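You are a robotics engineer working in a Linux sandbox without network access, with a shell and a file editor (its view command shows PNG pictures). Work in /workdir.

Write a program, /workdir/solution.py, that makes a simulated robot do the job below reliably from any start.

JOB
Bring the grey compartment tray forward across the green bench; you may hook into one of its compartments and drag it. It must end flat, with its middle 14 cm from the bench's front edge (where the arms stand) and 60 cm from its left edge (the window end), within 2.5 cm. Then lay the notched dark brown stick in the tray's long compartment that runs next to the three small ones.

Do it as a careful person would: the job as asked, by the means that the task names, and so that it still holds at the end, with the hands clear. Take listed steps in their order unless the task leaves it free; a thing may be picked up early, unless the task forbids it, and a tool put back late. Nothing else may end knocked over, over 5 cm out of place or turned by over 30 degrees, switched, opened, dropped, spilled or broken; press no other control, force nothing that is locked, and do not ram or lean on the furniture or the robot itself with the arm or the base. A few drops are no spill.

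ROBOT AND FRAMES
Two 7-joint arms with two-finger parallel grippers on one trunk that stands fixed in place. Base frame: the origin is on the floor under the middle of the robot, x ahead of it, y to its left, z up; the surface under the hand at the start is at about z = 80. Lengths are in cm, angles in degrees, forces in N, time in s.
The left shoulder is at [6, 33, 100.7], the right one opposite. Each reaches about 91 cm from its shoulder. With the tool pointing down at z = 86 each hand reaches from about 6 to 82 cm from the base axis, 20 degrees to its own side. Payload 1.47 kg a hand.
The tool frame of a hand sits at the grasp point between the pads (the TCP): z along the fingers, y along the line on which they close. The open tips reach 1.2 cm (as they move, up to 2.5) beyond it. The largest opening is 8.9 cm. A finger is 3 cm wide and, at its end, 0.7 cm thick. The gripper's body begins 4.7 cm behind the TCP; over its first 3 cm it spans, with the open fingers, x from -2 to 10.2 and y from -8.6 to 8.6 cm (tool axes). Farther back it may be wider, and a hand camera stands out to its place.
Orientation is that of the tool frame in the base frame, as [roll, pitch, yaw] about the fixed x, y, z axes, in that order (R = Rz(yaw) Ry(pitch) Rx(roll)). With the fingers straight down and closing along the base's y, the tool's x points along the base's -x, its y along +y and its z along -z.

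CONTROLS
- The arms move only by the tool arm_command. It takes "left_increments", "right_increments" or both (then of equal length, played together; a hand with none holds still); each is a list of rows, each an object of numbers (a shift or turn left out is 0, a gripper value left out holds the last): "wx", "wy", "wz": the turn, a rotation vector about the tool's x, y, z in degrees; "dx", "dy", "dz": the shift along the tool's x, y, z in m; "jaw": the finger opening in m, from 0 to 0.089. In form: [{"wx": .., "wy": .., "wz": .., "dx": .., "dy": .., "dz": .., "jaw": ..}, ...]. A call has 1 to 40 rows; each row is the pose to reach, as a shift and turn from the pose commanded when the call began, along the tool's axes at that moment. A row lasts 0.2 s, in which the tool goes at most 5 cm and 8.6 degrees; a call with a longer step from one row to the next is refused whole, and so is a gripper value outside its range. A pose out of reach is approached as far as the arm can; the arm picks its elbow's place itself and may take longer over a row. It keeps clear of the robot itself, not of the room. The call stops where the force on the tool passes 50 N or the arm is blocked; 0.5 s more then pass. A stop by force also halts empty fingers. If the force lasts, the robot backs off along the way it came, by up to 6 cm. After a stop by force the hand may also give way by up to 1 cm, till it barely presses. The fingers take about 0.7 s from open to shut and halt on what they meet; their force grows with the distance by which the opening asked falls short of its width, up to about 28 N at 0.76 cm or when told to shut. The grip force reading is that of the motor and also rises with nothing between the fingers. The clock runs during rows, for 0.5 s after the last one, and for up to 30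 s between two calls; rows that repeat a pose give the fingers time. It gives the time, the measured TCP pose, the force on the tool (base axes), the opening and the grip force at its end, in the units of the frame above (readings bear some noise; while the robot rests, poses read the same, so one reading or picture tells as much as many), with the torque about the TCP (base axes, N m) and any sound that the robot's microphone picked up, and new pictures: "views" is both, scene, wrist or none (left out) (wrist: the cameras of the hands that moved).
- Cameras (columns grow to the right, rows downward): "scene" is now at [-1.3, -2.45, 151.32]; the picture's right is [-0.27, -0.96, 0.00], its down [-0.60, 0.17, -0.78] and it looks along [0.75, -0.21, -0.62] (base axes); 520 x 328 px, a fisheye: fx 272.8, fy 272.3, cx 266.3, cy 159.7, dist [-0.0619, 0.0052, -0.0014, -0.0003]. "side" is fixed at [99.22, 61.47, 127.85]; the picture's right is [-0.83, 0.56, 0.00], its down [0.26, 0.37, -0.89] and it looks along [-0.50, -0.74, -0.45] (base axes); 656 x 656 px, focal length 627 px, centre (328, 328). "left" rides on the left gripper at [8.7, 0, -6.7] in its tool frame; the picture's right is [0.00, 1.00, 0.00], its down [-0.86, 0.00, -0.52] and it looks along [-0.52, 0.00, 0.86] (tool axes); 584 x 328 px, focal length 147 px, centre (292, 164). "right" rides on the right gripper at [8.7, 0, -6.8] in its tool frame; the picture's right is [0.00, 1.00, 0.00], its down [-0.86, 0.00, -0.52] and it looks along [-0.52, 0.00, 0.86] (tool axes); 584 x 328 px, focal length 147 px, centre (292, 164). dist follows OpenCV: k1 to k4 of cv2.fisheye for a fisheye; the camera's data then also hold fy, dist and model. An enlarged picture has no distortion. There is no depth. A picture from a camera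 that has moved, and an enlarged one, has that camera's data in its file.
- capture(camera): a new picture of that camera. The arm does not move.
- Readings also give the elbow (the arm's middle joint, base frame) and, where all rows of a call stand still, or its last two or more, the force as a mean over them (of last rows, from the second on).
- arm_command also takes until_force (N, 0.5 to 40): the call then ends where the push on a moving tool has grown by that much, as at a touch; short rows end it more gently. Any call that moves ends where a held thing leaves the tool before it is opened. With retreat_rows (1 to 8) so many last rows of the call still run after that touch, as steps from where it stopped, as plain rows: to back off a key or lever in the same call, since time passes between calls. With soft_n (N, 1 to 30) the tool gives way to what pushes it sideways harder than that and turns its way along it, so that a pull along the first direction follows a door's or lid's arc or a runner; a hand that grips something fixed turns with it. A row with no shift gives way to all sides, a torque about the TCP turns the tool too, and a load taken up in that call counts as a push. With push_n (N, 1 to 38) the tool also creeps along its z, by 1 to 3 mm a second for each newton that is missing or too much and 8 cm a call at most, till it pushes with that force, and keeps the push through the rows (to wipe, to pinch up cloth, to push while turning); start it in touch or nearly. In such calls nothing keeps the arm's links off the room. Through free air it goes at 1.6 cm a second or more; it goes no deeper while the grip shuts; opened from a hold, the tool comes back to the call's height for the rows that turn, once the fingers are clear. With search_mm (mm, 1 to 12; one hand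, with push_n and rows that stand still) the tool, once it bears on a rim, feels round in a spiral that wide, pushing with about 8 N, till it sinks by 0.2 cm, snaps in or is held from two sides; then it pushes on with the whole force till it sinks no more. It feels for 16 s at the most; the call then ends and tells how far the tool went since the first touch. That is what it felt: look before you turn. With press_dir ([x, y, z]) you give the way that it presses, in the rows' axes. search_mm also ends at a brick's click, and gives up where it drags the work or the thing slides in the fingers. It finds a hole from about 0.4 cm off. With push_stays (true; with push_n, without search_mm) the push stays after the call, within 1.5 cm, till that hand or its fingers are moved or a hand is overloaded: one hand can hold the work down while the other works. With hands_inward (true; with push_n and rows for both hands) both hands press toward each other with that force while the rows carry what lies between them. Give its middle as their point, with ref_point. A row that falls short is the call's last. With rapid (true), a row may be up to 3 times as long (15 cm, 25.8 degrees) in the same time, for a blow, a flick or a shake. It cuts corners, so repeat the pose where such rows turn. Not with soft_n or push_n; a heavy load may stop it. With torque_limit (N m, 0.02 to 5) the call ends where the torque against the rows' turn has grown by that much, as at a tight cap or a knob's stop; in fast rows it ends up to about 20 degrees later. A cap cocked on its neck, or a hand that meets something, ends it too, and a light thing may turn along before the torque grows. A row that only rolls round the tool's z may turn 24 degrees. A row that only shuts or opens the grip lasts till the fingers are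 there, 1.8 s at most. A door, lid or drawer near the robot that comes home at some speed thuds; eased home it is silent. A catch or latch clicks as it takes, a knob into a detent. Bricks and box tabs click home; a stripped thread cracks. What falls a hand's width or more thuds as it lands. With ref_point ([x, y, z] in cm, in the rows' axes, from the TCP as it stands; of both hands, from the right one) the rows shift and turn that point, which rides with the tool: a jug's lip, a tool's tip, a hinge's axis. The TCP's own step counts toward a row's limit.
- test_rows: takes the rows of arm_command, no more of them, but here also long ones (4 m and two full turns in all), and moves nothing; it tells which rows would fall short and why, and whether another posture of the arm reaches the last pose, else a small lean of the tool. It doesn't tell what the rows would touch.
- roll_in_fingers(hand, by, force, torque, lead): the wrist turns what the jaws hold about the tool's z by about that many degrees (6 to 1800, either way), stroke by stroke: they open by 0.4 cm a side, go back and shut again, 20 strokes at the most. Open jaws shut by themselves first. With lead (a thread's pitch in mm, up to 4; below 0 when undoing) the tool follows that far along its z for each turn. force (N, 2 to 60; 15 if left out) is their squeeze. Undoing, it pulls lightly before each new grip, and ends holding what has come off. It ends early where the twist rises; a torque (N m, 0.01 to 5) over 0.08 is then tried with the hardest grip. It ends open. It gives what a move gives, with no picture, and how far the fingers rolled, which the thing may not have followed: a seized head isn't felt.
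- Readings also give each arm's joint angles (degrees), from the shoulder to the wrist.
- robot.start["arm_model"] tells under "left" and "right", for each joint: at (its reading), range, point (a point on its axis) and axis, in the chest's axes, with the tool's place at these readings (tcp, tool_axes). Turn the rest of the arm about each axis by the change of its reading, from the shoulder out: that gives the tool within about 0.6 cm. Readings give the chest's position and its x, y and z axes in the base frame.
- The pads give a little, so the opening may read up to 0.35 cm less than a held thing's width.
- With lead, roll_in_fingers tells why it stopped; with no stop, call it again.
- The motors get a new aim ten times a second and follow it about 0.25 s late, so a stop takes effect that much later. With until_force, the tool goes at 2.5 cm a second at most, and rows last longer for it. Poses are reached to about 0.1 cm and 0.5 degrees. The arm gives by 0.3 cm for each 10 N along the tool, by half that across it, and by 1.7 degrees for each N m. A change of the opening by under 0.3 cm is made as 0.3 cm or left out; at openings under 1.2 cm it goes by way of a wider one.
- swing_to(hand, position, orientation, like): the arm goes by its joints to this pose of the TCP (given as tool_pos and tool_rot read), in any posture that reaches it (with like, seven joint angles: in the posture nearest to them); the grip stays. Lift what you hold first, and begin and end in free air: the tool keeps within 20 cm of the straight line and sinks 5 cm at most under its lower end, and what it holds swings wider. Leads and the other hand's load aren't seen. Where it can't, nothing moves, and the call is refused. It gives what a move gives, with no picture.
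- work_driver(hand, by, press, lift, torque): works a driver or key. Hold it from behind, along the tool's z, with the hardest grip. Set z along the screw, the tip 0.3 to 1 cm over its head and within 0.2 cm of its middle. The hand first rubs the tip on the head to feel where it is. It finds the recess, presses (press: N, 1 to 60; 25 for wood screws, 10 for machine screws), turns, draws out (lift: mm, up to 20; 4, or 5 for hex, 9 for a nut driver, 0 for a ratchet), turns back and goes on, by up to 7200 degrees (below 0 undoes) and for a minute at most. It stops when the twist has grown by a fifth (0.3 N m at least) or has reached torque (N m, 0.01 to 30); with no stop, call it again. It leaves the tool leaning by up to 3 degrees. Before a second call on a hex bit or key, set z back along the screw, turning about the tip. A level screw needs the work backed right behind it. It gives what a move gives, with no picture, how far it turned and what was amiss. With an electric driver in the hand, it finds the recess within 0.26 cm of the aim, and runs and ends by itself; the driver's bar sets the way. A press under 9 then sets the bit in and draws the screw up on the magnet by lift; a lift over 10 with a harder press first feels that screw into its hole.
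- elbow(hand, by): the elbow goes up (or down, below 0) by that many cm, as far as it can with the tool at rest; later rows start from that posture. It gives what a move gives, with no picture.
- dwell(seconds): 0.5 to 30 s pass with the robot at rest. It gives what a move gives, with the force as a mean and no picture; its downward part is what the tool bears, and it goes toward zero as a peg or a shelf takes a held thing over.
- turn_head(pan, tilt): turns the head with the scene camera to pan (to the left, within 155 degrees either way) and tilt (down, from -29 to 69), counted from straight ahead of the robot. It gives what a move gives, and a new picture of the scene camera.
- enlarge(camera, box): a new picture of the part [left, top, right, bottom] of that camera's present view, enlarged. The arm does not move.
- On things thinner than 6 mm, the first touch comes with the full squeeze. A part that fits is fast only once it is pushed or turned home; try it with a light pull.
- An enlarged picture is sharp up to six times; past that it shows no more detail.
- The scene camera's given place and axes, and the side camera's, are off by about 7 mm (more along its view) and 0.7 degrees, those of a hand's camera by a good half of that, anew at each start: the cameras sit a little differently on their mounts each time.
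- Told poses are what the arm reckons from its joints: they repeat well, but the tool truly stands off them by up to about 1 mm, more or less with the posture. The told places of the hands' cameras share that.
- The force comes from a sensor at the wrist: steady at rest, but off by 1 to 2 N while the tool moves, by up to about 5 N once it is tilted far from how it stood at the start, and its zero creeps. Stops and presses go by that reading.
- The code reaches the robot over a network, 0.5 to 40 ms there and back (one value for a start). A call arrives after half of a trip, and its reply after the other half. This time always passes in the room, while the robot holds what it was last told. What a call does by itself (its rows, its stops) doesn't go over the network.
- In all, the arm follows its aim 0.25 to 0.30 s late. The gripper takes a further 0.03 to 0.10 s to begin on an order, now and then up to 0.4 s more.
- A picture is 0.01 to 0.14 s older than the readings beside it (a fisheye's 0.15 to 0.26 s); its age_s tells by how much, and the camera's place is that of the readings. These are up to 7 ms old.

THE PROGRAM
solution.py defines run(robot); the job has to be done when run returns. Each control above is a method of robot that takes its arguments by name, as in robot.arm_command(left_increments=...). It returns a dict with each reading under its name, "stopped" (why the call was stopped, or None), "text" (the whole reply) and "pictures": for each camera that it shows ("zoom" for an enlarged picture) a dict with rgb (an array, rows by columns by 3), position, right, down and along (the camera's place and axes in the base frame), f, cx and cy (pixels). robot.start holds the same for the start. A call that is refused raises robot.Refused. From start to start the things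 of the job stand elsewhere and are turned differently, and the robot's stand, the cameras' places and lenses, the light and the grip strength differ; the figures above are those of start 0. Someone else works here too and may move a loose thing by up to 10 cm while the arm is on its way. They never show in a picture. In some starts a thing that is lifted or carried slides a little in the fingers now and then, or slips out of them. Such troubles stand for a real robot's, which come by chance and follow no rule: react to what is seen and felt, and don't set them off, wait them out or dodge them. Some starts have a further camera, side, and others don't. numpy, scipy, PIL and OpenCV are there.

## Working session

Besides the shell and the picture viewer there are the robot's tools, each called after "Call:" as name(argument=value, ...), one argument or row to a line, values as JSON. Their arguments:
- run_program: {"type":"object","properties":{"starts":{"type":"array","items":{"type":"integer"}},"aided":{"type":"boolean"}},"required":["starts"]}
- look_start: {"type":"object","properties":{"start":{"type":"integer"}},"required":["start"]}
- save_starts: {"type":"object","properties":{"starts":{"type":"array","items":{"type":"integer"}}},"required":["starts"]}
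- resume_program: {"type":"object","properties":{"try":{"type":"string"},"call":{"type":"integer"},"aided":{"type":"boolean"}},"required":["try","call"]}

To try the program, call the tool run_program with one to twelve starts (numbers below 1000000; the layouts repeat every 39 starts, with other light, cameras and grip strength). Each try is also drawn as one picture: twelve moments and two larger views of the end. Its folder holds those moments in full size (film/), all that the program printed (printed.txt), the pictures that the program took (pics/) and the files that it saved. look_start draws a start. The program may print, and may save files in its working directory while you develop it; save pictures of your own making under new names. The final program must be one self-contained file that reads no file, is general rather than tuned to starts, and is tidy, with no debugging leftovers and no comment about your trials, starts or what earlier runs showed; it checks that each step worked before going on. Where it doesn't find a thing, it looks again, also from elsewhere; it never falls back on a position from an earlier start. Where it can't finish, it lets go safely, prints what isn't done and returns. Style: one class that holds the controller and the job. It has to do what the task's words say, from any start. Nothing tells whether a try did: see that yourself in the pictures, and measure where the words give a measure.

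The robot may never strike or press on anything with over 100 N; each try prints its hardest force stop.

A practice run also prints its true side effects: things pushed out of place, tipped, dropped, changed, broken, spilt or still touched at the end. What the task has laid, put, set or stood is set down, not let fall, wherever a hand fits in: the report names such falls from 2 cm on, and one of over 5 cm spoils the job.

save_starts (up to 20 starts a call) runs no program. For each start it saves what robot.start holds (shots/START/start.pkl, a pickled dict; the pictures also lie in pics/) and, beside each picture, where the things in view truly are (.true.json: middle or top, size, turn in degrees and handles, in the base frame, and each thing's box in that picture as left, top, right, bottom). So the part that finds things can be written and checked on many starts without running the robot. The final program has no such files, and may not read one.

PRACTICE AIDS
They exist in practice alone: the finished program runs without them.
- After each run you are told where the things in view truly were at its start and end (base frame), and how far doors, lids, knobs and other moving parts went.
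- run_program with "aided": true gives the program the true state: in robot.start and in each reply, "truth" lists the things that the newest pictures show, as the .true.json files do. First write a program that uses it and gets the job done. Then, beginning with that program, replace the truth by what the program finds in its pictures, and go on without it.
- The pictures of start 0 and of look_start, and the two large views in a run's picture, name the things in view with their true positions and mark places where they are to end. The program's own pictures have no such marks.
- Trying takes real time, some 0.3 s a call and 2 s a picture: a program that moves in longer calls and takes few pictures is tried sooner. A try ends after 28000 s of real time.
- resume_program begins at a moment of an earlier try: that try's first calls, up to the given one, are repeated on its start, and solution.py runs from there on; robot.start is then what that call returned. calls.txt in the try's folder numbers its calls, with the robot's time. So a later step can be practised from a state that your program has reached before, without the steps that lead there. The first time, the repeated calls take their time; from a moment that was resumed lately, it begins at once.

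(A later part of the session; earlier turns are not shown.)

Call:
run_program(
  starts=[20,21,22,23,24,25,26,27,28,29],
)

```text
start 20: the program ran to its end; ended at 62 s after 45 calls; force stops 0; side effects: none; picture: runs/016_start20/film.png
truly, at the start (base frame, cm): drawer tray middle [73.7, 9.6, 81.7], turned -90.0 degrees; green bench front strip top [45.5, 5.0, 80.0], turned -90.0 degrees; notched wooden stick middle [56.0, -3.5, 80.9], turned 86.0 degrees; tray top [75.1, 9.6, 80.4], turned -90.0 degrees; wired motor middle [67.5, -17.3, 80.8], turned 90.0 degrees; wood offcut middle [63.0, -39.0, 80.5], turned -75.0 degrees; sawn pine block middle [70.0, -33.5, 81.0], turned 5.0 degrees; battery box switch middle [77.6, -25.0, 83.0], slid to -0.0 (shut 0.0, open 0.8); rechargeable block battery middle [80.0, -25.0, 83.8], turned -90.0 degrees; battery box middle [78.9, -25.0, 81.3], turned -90.0 degrees; lolly stick middle [60.3, 47.5, 80.1], turned -92.0 degrees
truly, at the end (base frame, cm): drawer tray middle [46.3, 20.0, 81.8], turned -90.0 degrees; green bench front strip top [45.5, 5.0, 80.0], turned -90.0 degrees; notched wooden stick middle [47.6, 17.0, 81.3], turned 1.0 degrees; tray top [47.6, 20.0, 80.4], turned -90.0 degrees; wired motor middle [67.5, -17.3, 80.8], turned 90.0 degrees; battery box switch middle [77.6, -25.0, 83.0], slid to -0.0 (shut 0.0, open 0.8); sawn pine block middle [70.0, -33.5, 81.0], turned 5.0 degrees; rechargeable block battery middle [80.0, -25.0, 83.8], turned -90.0 degrees; wood offcut middle [63.0, -39.0, 80.5], turned -75.0 degrees; battery box middle [78.9, -25.0, 81.3], turned -90.0 degrees; hot glue stick middle [69.6, 41.5, 80.3], turned 177.0 degrees; hot glue stick middle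 [67.9, 43.1, 80.3], turned -171.0 degrees; hot glue stick middle [71.7, 42.0, 80.3], turned 4.0 degrees; push-on toy wheel middle [97.1, -10.3, 105.5], turned -90.0 degrees; spare motor middle [98.2, 13.1, 105.9], turned 88.0 degrees; push-on toy wheel middle [97.1, -6.3, 105.5], turned -90.0 degrees
truly, parts that move: battery box switch slides from 0 (shut) to 8 (open) mm: -0 at the start, -0 to -0 on the way, -0 at the end; red push-in terminal turns from 0 (shut) to 90 (open) degrees: 0 at the start, 0 to 0 on the way, 0 at the end; glue gun trigger slides from 0 (shut) to 12 (open) mm: -0 at the start, -0 to -0 on the way, -0 at the end
Done: the tray stands 0.4 cm from its place and the stick lies in it.

start 21: the program ran to its end; ended at 60 s after 45 calls; force stops 0; side effects: none; picture: runs/016_start21/film.png
truly, at the start (base frame, cm): drawer tray middle [64.9, -1.1, 81.7], turned -90.0 degrees; green bench front strip top [40.5, -5.0, 80.0], turned -90.0 degrees; notched wooden stick middle [52.3, -21.2, 80.9], turned 107.0 degrees; tray top [66.3, -1.1, 80.4], turned -90.0 degrees; hot glue stick middle [62.9, 33.1, 80.3], turned -171.0 degrees; hot glue stick middle [64.7, 31.5, 80.3], turned 177.0 degrees; lolly stick middle [55.3, 37.5, 80.1], turned -92.0 degrees; hot glue stick middle [66.7, 32.0, 80.3], turned 4.0 degrees; lolly stick middle [57.5, 39.0, 80.1], turned -87.0 degrees; wired motor middle [62.5, -27.3, 80.8], turned 90.0 degrees; white motor lead middle [61.4, -30.3, 80.9]; blue motor lead middle [63.3, -30.6, 80.9]; hot glue gun middle [79.2, 27.7, 82.0], turned 0.0 degrees; glue gun trigger middle [78.7, 28.7, 82.0], slid to -0.0 (shut 0.0, open 1.2); drip tile middle [78.5, 27.5, 80.3], turned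 -90.0 degrees
truly, at the end (base frame, cm): drawer tray middle [40.5, 9.8, 81.8], turned -91.0 degrees; green bench front strip top [40.5, -5.0, 80.0], turned -90.0 degrees; notched wooden stick middle [41.8, 6.7, 81.3], turned 179.0 degrees; tray top [41.9, 9.8, 80.4], turned -91.0 degrees; wired motor middle [62.5, -27.3, 80.8], turned 90.0 degrees; white motor lead middle [61.4, -30.3, 80.9]; blue motor lead middle [63.3, -30.6, 80.9]; hot glue stick middle [64.7, 31.5, 80.3], turned 177.0 degrees; hot glue stick middle [62.9, 33.1, 80.3], turned -171.0 degrees; hot glue stick middle [66.7, 32.0, 80.3], turned 4.0 degrees; lolly stick middle [55.3, 37.5, 80.1], turned -92.0 degrees; battery box switch middle [72.5, -35.0, 83.0], slid to -0.0 (shut 0.0, open 0.8); push-on toy wheel middle [92.1, -16.4, 105.5], turned -90.0 degrees; push-on toy wheel middle [92.1, -20.4, 105.5], turned -90.0 degrees; black push-in terminal middle [70.7, -34.1, 80.9], turned to 0.0 degrees (shut 0.0, open 90.0); rechargeable block battery middle [75.0, -35.0, 83.8], turned -90.0 degrees
truly, parts that move: glue gun trigger slides from 0 (shut) to 12 (open) mm: -0 at the start, -0 to -0 on the way, -0 at the end; black push-in terminal turns from 0 (shut) to 90 (open) degrees: 0 at the start, 0 to 0 on the way, 0 at the end; battery box switch slides from 0 (shut) to 8 (open) mm: -0 at the start, -0 to -0 on the way, -0 at the end; red push-in terminal turns from 0 (shut) to 90 (open) degrees: 0 at the start, 0 to 0 on the way, 0 at the end; wired motor shaft turns from 0 (shut) to 360 (open) degrees: 0 at the start, 0 to 0 on the way, 0 at the end
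Done: the tray stands 0.2 cm from its place and the stick lies in it.

start 22: the program ran to its end; ended at 74 s after 55 calls; force stops 0; side effects: none; picture: runs/016_start22/film.png
truly, at the start (base frame, cm): drawer tray middle [64.4, 4.2, 81.7], turned -90.0 degrees; green bench front strip top [45.5, 0.0, 80.0], turned -90.0 degrees; notched wooden stick middle [48.3, -7.6, 80.9], turned 24.0 degrees; tray top [65.8, 4.2, 80.4], turned -90.0 degrees; wired motor middle [67.5, -22.3, 80.8], turned 90.0 degrees
truly, at the end (base frame, cm): drawer tray middle [46.2, 14.9, 81.8], turned -90.0 degrees; green bench front strip top [45.5, 0.0, 80.0], turned -90.0 degrees; notched wooden stick middle [47.5, 11.9, 81.3], turned 0.0 degrees; tray top [47.5, 14.9, 80.4], turned -90.0 degrees; wired motor middle [67.5, -22.3, 80.8], turned 90.0 degrees; battery box switch middle [77.5, -30.0, 83.0], slid to -0.0 (shut 0.0, open 0.8); black push-in terminal middle [75.7, -29.1, 80.9], turned to 0.0 degrees (shut 0.0, open 90.0); rechargeable block battery middle [80.0, -30.0, 83.8], turned -90.0 degrees; hot glue stick middle [69.7, 36.5, 80.3], turned 177.0 degrees; hot glue stick middle [67.9, 38.1, 80.3], turned -171.0 degrees; sawn pine block middle [70.0, -38.5, 81.0], turned 5.0 degrees; battery box middle [78.8, -30.0, 81.3], turned -90.0 degrees; hot glue stick middle [71.7, 37.0, 80.3], turned 4.0 degrees; lolly stick middle [60.3, 42.5, 80.1], turned -92.0 degrees; wood offcut middle [63.0, -44.0, 80.5], turned -75.0 degrees; lolly stick middle [62.5, 44.0, 80.1], turned -87.0 degrees
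truly, parts that move: black push-in terminal turns from 0 (shut) to 90 (open) degrees: 0 at the start, 0 to 0 on the way, 0 at the end; battery box switch slides from 0 (shut) to 8 (open) mm: -0 at the start, -0 to -0 on the way, -0 at the end; red push-in terminal turns from 0 (shut) to 90 (open) degrees: 0 at the start, 0 to 0 on the way, 0 at the end; glue gun trigger slides from 0 (shut) to 12 (open) mm: -0 at the start, -0 to -0 on the way, -0 at the end
Done: the tray stands 0.1 cm from its place and the stick lies in it.

start 23: the program ran to its end; ended at 60 s after 45 calls; force stops 0; side effects: none; picture: runs/016_start23/film.png
truly, at the start (base frame, cm): drawer tray middle [66.3, 9.6, 81.7], turned -90.0 degrees; green bench front strip top [45.5, 5.0, 80.0], turned -90.0 degrees; notched wooden stick middle [58.2, -8.3, 80.9], turned 84.0 degrees; tray top [67.7, 9.6, 80.4], turned -90.0 degrees; wired motor middle [67.5, -17.3, 80.8], turned 90.0 degrees; lolly stick middle [60.3, 47.5, 80.1], turned -92.0 degrees; hot glue stick middle [67.9, 43.1, 80.3], turned -171.0 degrees; hot glue stick middle [69.7, 41.5, 80.3], turned 177.0 degrees; lolly stick middle [62.5, 49.0, 80.1], turned -87.0 degrees
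truly, at the end (base frame, cm): drawer tray middle [45.7, 20.1, 81.8], turned -91.0 degrees; green bench front strip top [45.5, 5.0, 80.0], turned -90.0 degrees; notched wooden stick middle [46.9, 17.7, 81.3], turned 179.0 degrees; tray top [47.1, 20.1, 80.4], turned -91.0 degrees; wired motor middle [67.5, -17.3, 80.8], turned 90.0 degrees; battery box switch middle [77.5, -25.0, 83.0], slid to -0.0 (shut 0.0, open 0.8); black push-in terminal middle [75.7, -24.1, 80.9], turned to 0.0 degrees (shut 0.0, open 90.0); sawn pine block middle [70.0, -33.5, 81.0], turned 5.0 degrees; red push-in terminal middle [75.7, -25.9, 80.9], turned to 0.0 degrees (shut 0.0, open 90.0); rechargeable block battery middle [80.0, -25.0, 83.8], turned -90.0 degrees; wood offcut middle [63.0, -39.0, 80.5], turned -75.0 degrees; battery box middle [78.8, -25.0, 81.3], turned -90.0 degrees; hot glue stick middle [69.7, 41.5, 80.3], turned 177.0 degrees; hot glue stick middle [67.9, 43.1, 80.3], turned -171.0 degrees; hot glue stick middle [71.7, 42.0, 80.3], turned 4.0 degrees; lolly stick middle [60.3, 47.5, 80.1], turned -92.0 degrees
truly, parts that move: red push-in terminal turns from 0 (shut) to 90 (open) degrees: 0 at the start, 0 to 0 on the way, 0 at the end; black push-in terminal turns from 0 (shut) to 90 (open) degrees: 0 at the start, 0 to 0 on the way, 0 at the end; battery box switch slides from 0 (shut) to 8 (open) mm: -0 at the start, -0 to -0 on the way, -0 at the end; glue gun trigger slides from 0 (shut) to 12 (open) mm: -0 at the start, -0 to -0 on the way, -0 at the end; wired motor shaft turns from 0 (shut) to 360 (open) degrees: 0 at the start, 0 to 0 on the way, 0 at the end
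Done: the tray stands 0.5 cm from its place and the stick lies in it.

start 24: the program ran to its end; ended at 73 s after 54 calls; force stops 0; side effects: none; picture: runs/016_start24/film.png
truly, at the start (base frame, cm): drawer tray middle [71.6, -3.1, 81.7], turned -90.0 degrees; green bench front strip top [50.5, -5.0, 80.0], turned -90.0 degrees; notched wooden stick middle [49.2, -8.1, 80.9], turned -107.0 degrees; tray top [73.0, -3.1, 80.4], turned -90.0 degrees; lolly stick middle [65.3, 37.5, 80.1], turned -92.0 degrees; lolly stick middle [67.5, 39.0, 80.1], turned -87.0 degrees; hot glue stick middle [72.9, 33.1, 80.3], turned -171.0 degrees; hot glue stick middle [74.7, 31.5, 80.3], turned 177.0 degrees
truly, at the end (base frame, cm): drawer tray middle [51.1, 9.6, 81.8], turned -90.0 degrees; green bench front strip top [50.5, -5.0, 80.0], turned -90.0 degrees; notched wooden stick middle [52.5, 6.7, 81.3], turned 0.0 degrees; tray top [52.5, 9.6, 80.4], turned -90.0 degrees; wired motor middle [72.5, -27.3, 80.8], turned 90.0 degrees; lolly stick middle [65.3, 37.5, 80.1], turned -92.0 degrees; hot glue stick middle [72.9, 33.1, 80.3], turned -171.0 degrees; hot glue stick middle [74.7, 31.5, 80.3], turned 177.0 degrees; lolly stick middle [67.5, 39.0, 80.1], turned -87.0 degrees; hot glue stick middle [76.7, 32.0, 80.3], turned 4.0 degrees; black push-in terminal middle [80.7, -34.1, 80.9], turned to 0.0 degrees (shut 0.0, open 90.0); battery box switch middle [82.5, -35.0, 83.0], slid to -0.0 (shut 0.0, open 0.8); red push-in terminal middle [80.7, -35.9, 80.9], turned to 0.0 degrees (shut 0.0, open 90.0); rechargeable block battery middle [85.0, -35.0, 83.8], turned -90.0 degrees; hot glue stick middle [85.0, 33.1, 82.0], turned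 0.0 degrees; sawn pine block middle [75.0, -43.5, 81.0], turned 5.0 degrees
truly, parts that move: black push-in terminal turns from 0 (shut) to 90 (open) degrees: 0 at the start, 0 to 0 on the way, 0 at the end; battery box switch slides from 0 (shut) to 8 (open) mm: -0 at the start, -0 to -0 on the way, -0 at the end; red push-in terminal turns from 0 (shut) to 90 (open) degrees: 0 at the start, 0 to 0 on the way, 0 at the end; glue gun trigger slides from 0 (shut) to 12 (open) mm: -0 at the start, -0 to -0 on the way, -0 at the end
Done: the tray stands 0.2 cm from its place and the stick lies in it.

start 25: the program ran to its end; ended at 73 s after 55 calls; force stops 0; side effects: none; picture: runs/016_start25/film.png
truly, at the start (base frame, cm): drawer tray middle [64.3, 8.4, 81.7], turned -90.0 degrees; green bench front strip top [45.5, 0.0, 80.0], turned -90.0 degrees; notched wooden stick middle [58.0, -10.7, 80.9], turned 66.0 degrees; tray top [65.7, 8.4, 80.4], turned -90.0 degrees; lolly stick middle [60.3, 42.5, 80.1], turned -92.0 degrees; lolly stick middle [62.5, 44.0, 80.1], turned -87.0 degrees; hot glue stick middle [67.9, 38.1, 80.3], turned -171.0 degrees; hot glue stick middle [69.7, 36.5, 80.3], turned 177.0 degrees; hot glue stick middle [71.7, 37.0, 80.3], turned 4.0 degrees; wired motor middle [67.5, -22.3, 80.8], turned 90.0 degrees
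truly, at the end (base frame, cm): drawer tray middle [45.8, 14.6, 81.8], turned -93.0 degrees; green bench front strip top [45.5, 0.0, 80.0], turned -90.0 degrees; notched wooden stick middle [46.9, 11.8, 81.3], turned -3.0 degrees; tray top [47.2, 14.6, 80.4], turned -93.0 degrees; wired motor middle [67.5, -22.3, 80.8], turned 90.0 degrees; battery box switch middle [77.5, -30.0, 83.0], slid to -0.0 (shut 0.0, open 0.8); rechargeable block battery middle [80.0, -30.0, 83.8], turned -90.0 degrees; hot glue stick middle [69.7, 36.5, 80.3], turned 177.0 degrees; hot glue stick middle [67.9, 38.1, 80.3], turned -171.0 degrees; sawn pine block middle [70.0, -38.5, 81.0], turned 5.0 degrees; battery box middle [78.8, -30.0, 81.3], turned -90.0 degrees; hot glue stick middle [71.7, 37.0, 80.3], turned 4.0 degrees; lolly stick middle [60.3, 42.5, 80.1], turned -92.0 degrees; wood offcut middle [63.0, -44.0, 80.5], turned -75.0 degrees; lolly stick middle [62.5, 44.0, 80.1], turned -87.0 degrees; hot glue stick middle [80.0, 38.1, 82.0], turned 0.0 degrees
truly, parts that move: red push-in terminal turns from 0 (shut) to 90 (open) degrees: 0 at the start, 0 to 0 on the way, 0 at the end; battery box switch slides from 0 (shut) to 8 (open) mm: -0 at the start, -0 to -0 on the way, -0 at the end; glue gun trigger slides from 0 (shut) to 12 (open) mm: -0 at the start, -0 to -0 on the way, -0 at the end
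Done: the tray stands 0.4 cm from its place and the stick lies in it.

start 26: the program ran to its end; ended at 71 s after 54 calls; force stops 0; side effects: none; picture: runs/016_start26/film.png
truly, at the start (base frame, cm): drawer tray middle [69.6, -0.7, 81.7], turned -90.0 degrees; green bench front strip top [40.5, -5.0, 80.0], turned -90.0 degrees; notched wooden stick middle [47.8, -27.6, 80.9], turned -79.0 degrees; tray top [71.0, -0.7, 80.4], turned -90.0 degrees; white motor lead middle [61.4, -30.3, 80.9]; wired motor middle [62.5, -27.3, 80.8], turned 90.0 degrees; blue motor lead middle [63.3, -30.6, 80.9]; sawn pine block middle [65.0, -43.5, 81.0], turned 5.0 degrees; wood offcut middle [58.0, -49.0, 80.5], turned -75.0 degrees; black push-in terminal middle [70.7, -34.1, 80.9], turned to 0.0 degrees (shut 0.0, open 90.0); battery box switch middle [72.5, -35.0, 83.0], slid to -0.0 (shut 0.0, open 0.8); red push-in terminal middle [70.7, -35.9, 80.9], turned to 0.0 degrees (shut 0.0, open 90.0); rechargeable block battery middle [75.0, -35.0, 83.8], turned -90.0 degrees; battery box middle [73.8, -35.0, 81.3], turned -90.0 degrees; wood offcut middle [56.5, -58.0, 80.5], turned -35.0 degrees; rechargeable block battery middle [77.3, -44.5, 80.8], turned -78.0 degrees
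truly, at the end (base frame, cm): drawer tray middle [40.7, 9.7, 81.8], turned -91.0 degrees; green bench front strip top [40.5, -5.0, 80.0], turned -90.0 degrees; notched wooden stick middle [42.1, 6.8, 81.3], turned -1.0 degrees; tray top [42.1, 9.7, 80.4], turned -91.0 degrees; wired motor middle [62.5, -27.3, 80.8], turned 90.0 degrees; white motor lead middle [61.4, -30.3, 80.9]; blue motor lead middle [63.3, -30.6, 80.9]; hot glue stick middle [64.7, 31.5, 80.3], turned 177.0 degrees; hot glue stick middle [62.9, 33.1, 80.3], turned -171.0 degrees; hot glue stick middle [66.7, 32.0, 80.3], turned 4.0 degrees; lolly stick middle [55.3, 37.5, 80.1], turned -92.0 degrees; battery box switch middle [72.5, -35.0, 83.0], slid to -0.0 (shut 0.0, open 0.8); push-on toy wheel middle [92.1, -16.4, 105.5], turned -90.0 degrees; push-on toy wheel middle [92.1, -20.4, 105.5], turned -90.0 degrees; black push-in terminal middle [70.7, -34.1, 80.9], turned to 0.0 degrees (shut 0.0, open 90.0); rechargeable block battery middle [75.0, -35.0, 83.8], turned -90.0 degrees
truly, parts that move: black push-in terminal turns from 0 (shut) to 90 (open) degrees: 0 at the start, 0 to 0 on the way, 0 at the end; battery box switch slides from 0 (shut) to 8 (open) mm: -0 at the start, -0 to -0 on the way, -0 at the end; red push-in terminal turns from 0 (shut) to 90 (open) degrees: 0 at the start, 0 to 0 on the way, 0 at the end; glue gun trigger slides from 0 (shut) to 12 (open) mm: -0 at the start, -0 to -0 on the way, -0 at the end
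Done: the tray stands 0.5 cm from its place and the stick lies in it.

start 27: the program ran to its end; ended at 78 s after 60 calls; force stops 0; side effects: none; picture: runs/016_start27/film.png
truly, at the start (base frame, cm): drawer tray middle [78.8, 6.3, 81.7], turned -90.0 degrees; green bench front strip top [50.5, 0.0, 80.0], turned -90.0 degrees; notched wooden stick middle [47.7, -2.3, 80.9], turned -71.0 degrees; tray top [80.2, 6.3, 80.4], turned -90.0 degrees; white motor lead middle [71.4, -25.3, 80.9]; wired motor middle [72.5, -22.3, 80.8], turned 90.0 degrees; blue motor lead middle [73.3, -25.6, 80.9]
truly, at the end (base frame, cm): drawer tray middle [51.1, 14.8, 81.8], turned -90.0 degrees; green bench front strip top [50.5, 0.0, 80.0], turned -90.0 degrees; notched wooden stick middle [52.4, 11.9, 81.3], turned -180.0 degrees; tray top [52.4, 14.8, 80.4], turned -90.0 degrees; white motor lead middle [71.4, -25.3, 80.9]; wired motor middle [72.5, -22.3, 80.8], turned 90.0 degrees; blue motor lead middle [73.3, -25.6, 80.9]; hot glue stick middle [74.7, 36.5, 80.3], turned 177.0 degrees; hot glue stick middle [72.9, 38.1, 80.3], turned -171.0 degrees; black push-in terminal middle [80.7, -29.1, 80.9], turned to 0.0 degrees (shut 0.0, open 90.0); battery box switch middle [82.5, -30.0, 83.0], slid to -0.0 (shut 0.0, open 0.8); lolly stick middle [65.3, 42.5, 80.1], turned -92.0 degrees; red push-in terminal middle [80.7, -30.9, 80.9], turned to 0.0 degrees (shut 0.0, open 90.0); sawn pine block middle [75.0, -38.5, 81.0], turned 5.0 degrees; rechargeable block battery middle [85.0, -30.0, 83.8], turned -90.0 degrees; hot glue stick middle [76.7, 37.0, 80.3], turned 4.0 degrees
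truly, parts that move: black push-in terminal turns from 0 (shut) to 90 (open) degrees: 0 at the start, 0 to 0 on the way, 0 at the end; red push-in terminal turns from 0 (shut) to 90 (open) degrees: 0 at the start, 0 to 0 on the way, 0 at the end; battery box switch slides from 0 (shut) to 8 (open) mm: -0 at the start, -0 to -0 on the way, -0 at the end; glue gun trigger slides from 0 (shut) to 12 (open) mm: -0 at the start, -0 to -0 on the way, -0 at the end; glue gun switch slides from 0 (shut) to 8 (open) mm: 8 at the start, 8 to 8 on the way, 8 at the end
Done: the tray stands 0.1 cm from its place and the stick lies in it.

start 28: the program ran to its end; ended at 62 s after 45 calls; force stops 0; side effects: none; picture: runs/016_start28/film.png
truly, at the start (base frame, cm): drawer tray middle [76.9, -2.2, 81.7], turned -90.0 degrees; green bench front strip top [45.5, 0.0, 80.0], turned -90.0 degrees; notched wooden stick middle [52.7, -24.7, 80.9], turned -54.0 degrees; tray top [78.3, -2.2, 80.4], turned -90.0 degrees; white motor lead middle [66.4, -25.3, 80.9]; wired motor middle [67.5, -22.3, 80.8], turned 90.0 degrees; blue motor lead middle [68.3, -25.6, 80.9]; wood offcut middle [63.0, -44.0, 80.5], turned -75.0 degrees; sawn pine block middle [70.0, -38.5, 81.0], turned 5.0 degrees; black push-in terminal middle [75.7, -29.1, 80.9], turned to 0.0 degrees (shut 0.0, open 90.0); red push-in terminal middle [75.7, -30.9, 80.9], turned to 0.0 degrees (shut 0.0, open 90.0); battery box switch middle [77.5, -30.0, 83.0], slid to -0.0 (shut 0.0, open 0.8); rechargeable block battery middle [80.0, -30.0, 83.8], turned -90.0 degrees; battery box middle [78.8, -30.0, 81.3], turned -90.0 degrees
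truly, at the end (base frame, cm): drawer tray middle [46.1, 14.9, 81.8], turned -90.0 degrees; green bench front strip top [45.5, 0.0, 80.0], turned -90.0 degrees; notched wooden stick middle [47.5, 11.9, 81.3], turned -1.0 degrees; tray top [47.5, 14.9, 80.4], turned -90.0 degrees; wired motor middle [67.5, -22.3, 80.8], turned 90.0 degrees; white motor lead middle [66.4, -25.3, 80.9]; blue motor lead middle [68.3, -25.6, 80.9]; battery box switch middle [77.5, -30.0, 83.0], slid to -0.0 (shut 0.0, open 0.8); black push-in terminal middle [75.7, -29.1, 80.9], turned to 0.0 degrees (shut 0.0, open 90.0); rechargeable block battery middle [80.0, -30.0, 83.8], turned -90.0 degrees; red push-in terminal middle [75.7, -30.9, 80.9], turned to 0.0 degrees (shut 0.0, open 90.0); hot glue stick middle [69.7, 36.5, 80.3], turned 177.0 degrees; hot glue stick middle [67.9, 38.1, 80.3], turned -171.0 degrees; sawn pine block middle [70.0, -38.5, 81.0], turned 5.0 degrees; battery box middle [78.8, -30.0, 81.3], turned -90.0 degrees; hot glue stick middle [71.7, 37.0, 80.3], turned 4.0 degrees
truly, parts that move: black push-in terminal turns from 0 (shut) to 90 (open) degrees: 0 at the start, 0 to 0 on the way, 0 at the end; red push-in terminal turns from 0 (shut) to 90 (open) degrees: 0 at the start, 0 to 0 on the way, 0 at the end; battery box switch slides from 0 (shut) to 8 (open) mm: -0 at the start, -0 to -0 on the way, -0 at the end; wired motor shaft turns from 0 (shut) to 360 (open) degrees: 0 at the start, 0 to 0 on the way, 0 at the end; glue gun trigger slides from 0 (shut) to 12 (open) mm: -0 at the start, -0 to -0 on the way, -0 at the end
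Done: the tray stands 0.1 cm from its place and the stick lies in it.

start 29: the program ran to its end; ended at 67 s after 52 calls; force stops 0; side effects: none; picture: runs/016_start29/film.png
truly, at the start (base frame, cm): drawer tray middle [61.6, 14.3, 81.7], turned -90.0 degrees; green bench front strip top [40.5, 5.0, 80.0], turned -90.0 degrees; notched wooden stick middle [42.6, -9.7, 80.9], turned 5.0 degrees; tray top [63.0, 14.3, 80.4], turned -90.0 degrees; wired motor middle [62.5, -17.3, 80.8], turned 90.0 degrees; white motor lead middle [61.4, -20.3, 80.9]; white motor lead end middle [60.2, -22.9, 80.1], turned 26.0 degrees; blue motor lead middle [63.3, -20.6, 80.9]; lolly stick middle [55.3, 47.5, 80.1], turned -92.0 degrees; hot glue stick middle [62.9, 43.1, 80.3], turned -171.0 degrees; lolly stick middle [57.5, 49.0, 80.1], turned -87.0 degrees; hot glue stick middle [64.7, 41.5, 80.3], turned 177.0 degrees; hot glue stick middle [66.7, 42.0, 80.3], turned 4.0 degrees
truly, at the end (base frame, cm): drawer tray middle [40.6, 19.9, 81.8], turned -90.0 degrees; green bench front strip top [40.5, 5.0, 80.0], turned -90.0 degrees; notched wooden stick middle [41.9, 16.9, 81.3], turned 0.0 degrees; tray top [41.9, 19.9, 80.4], turned -90.0 degrees; white motor lead middle [61.4, -20.3, 80.9]; wired motor middle [62.5, -17.3, 80.8], turned 90.0 degrees; blue motor lead middle [63.3, -20.6, 80.9]; white motor lead end middle [60.2, -22.9, 80.1], turned 26.0 degrees; rechargeable block battery middle [75.0, -25.0, 83.8], turned -90.0 degrees; sawn pine block middle [65.0, -33.5, 81.0], turned 5.0 degrees; battery box middle [73.8, -25.0, 81.3], turned -90.0 degrees; wood offcut middle [58.0, -39.0, 80.5], turned -75.0 degrees; push-on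 toy wheel middle [92.1, -10.4, 105.5], turned -90.0 degrees; spare motor middle [93.2, 13.0, 105.9], turned 88.0 degrees; aa battery middle [93.7, -16.7, 113.6], turned 0.0 degrees; aa battery middle [93.7, -19.2, 113.6], turned 0.0 degrees
truly, parts that move: glue gun trigger slides from 0 (shut) to 12 (open) mm: -0 at the start, -0 to -0 on the way, -0 at the end; wired motor shaft turns from 0 (shut) to 360 (open) degrees: 0 at the start, 0 to 0 on the way, 0 at the end
Done: the tray stands 0.1 cm from its place and the stick lies in it.
```

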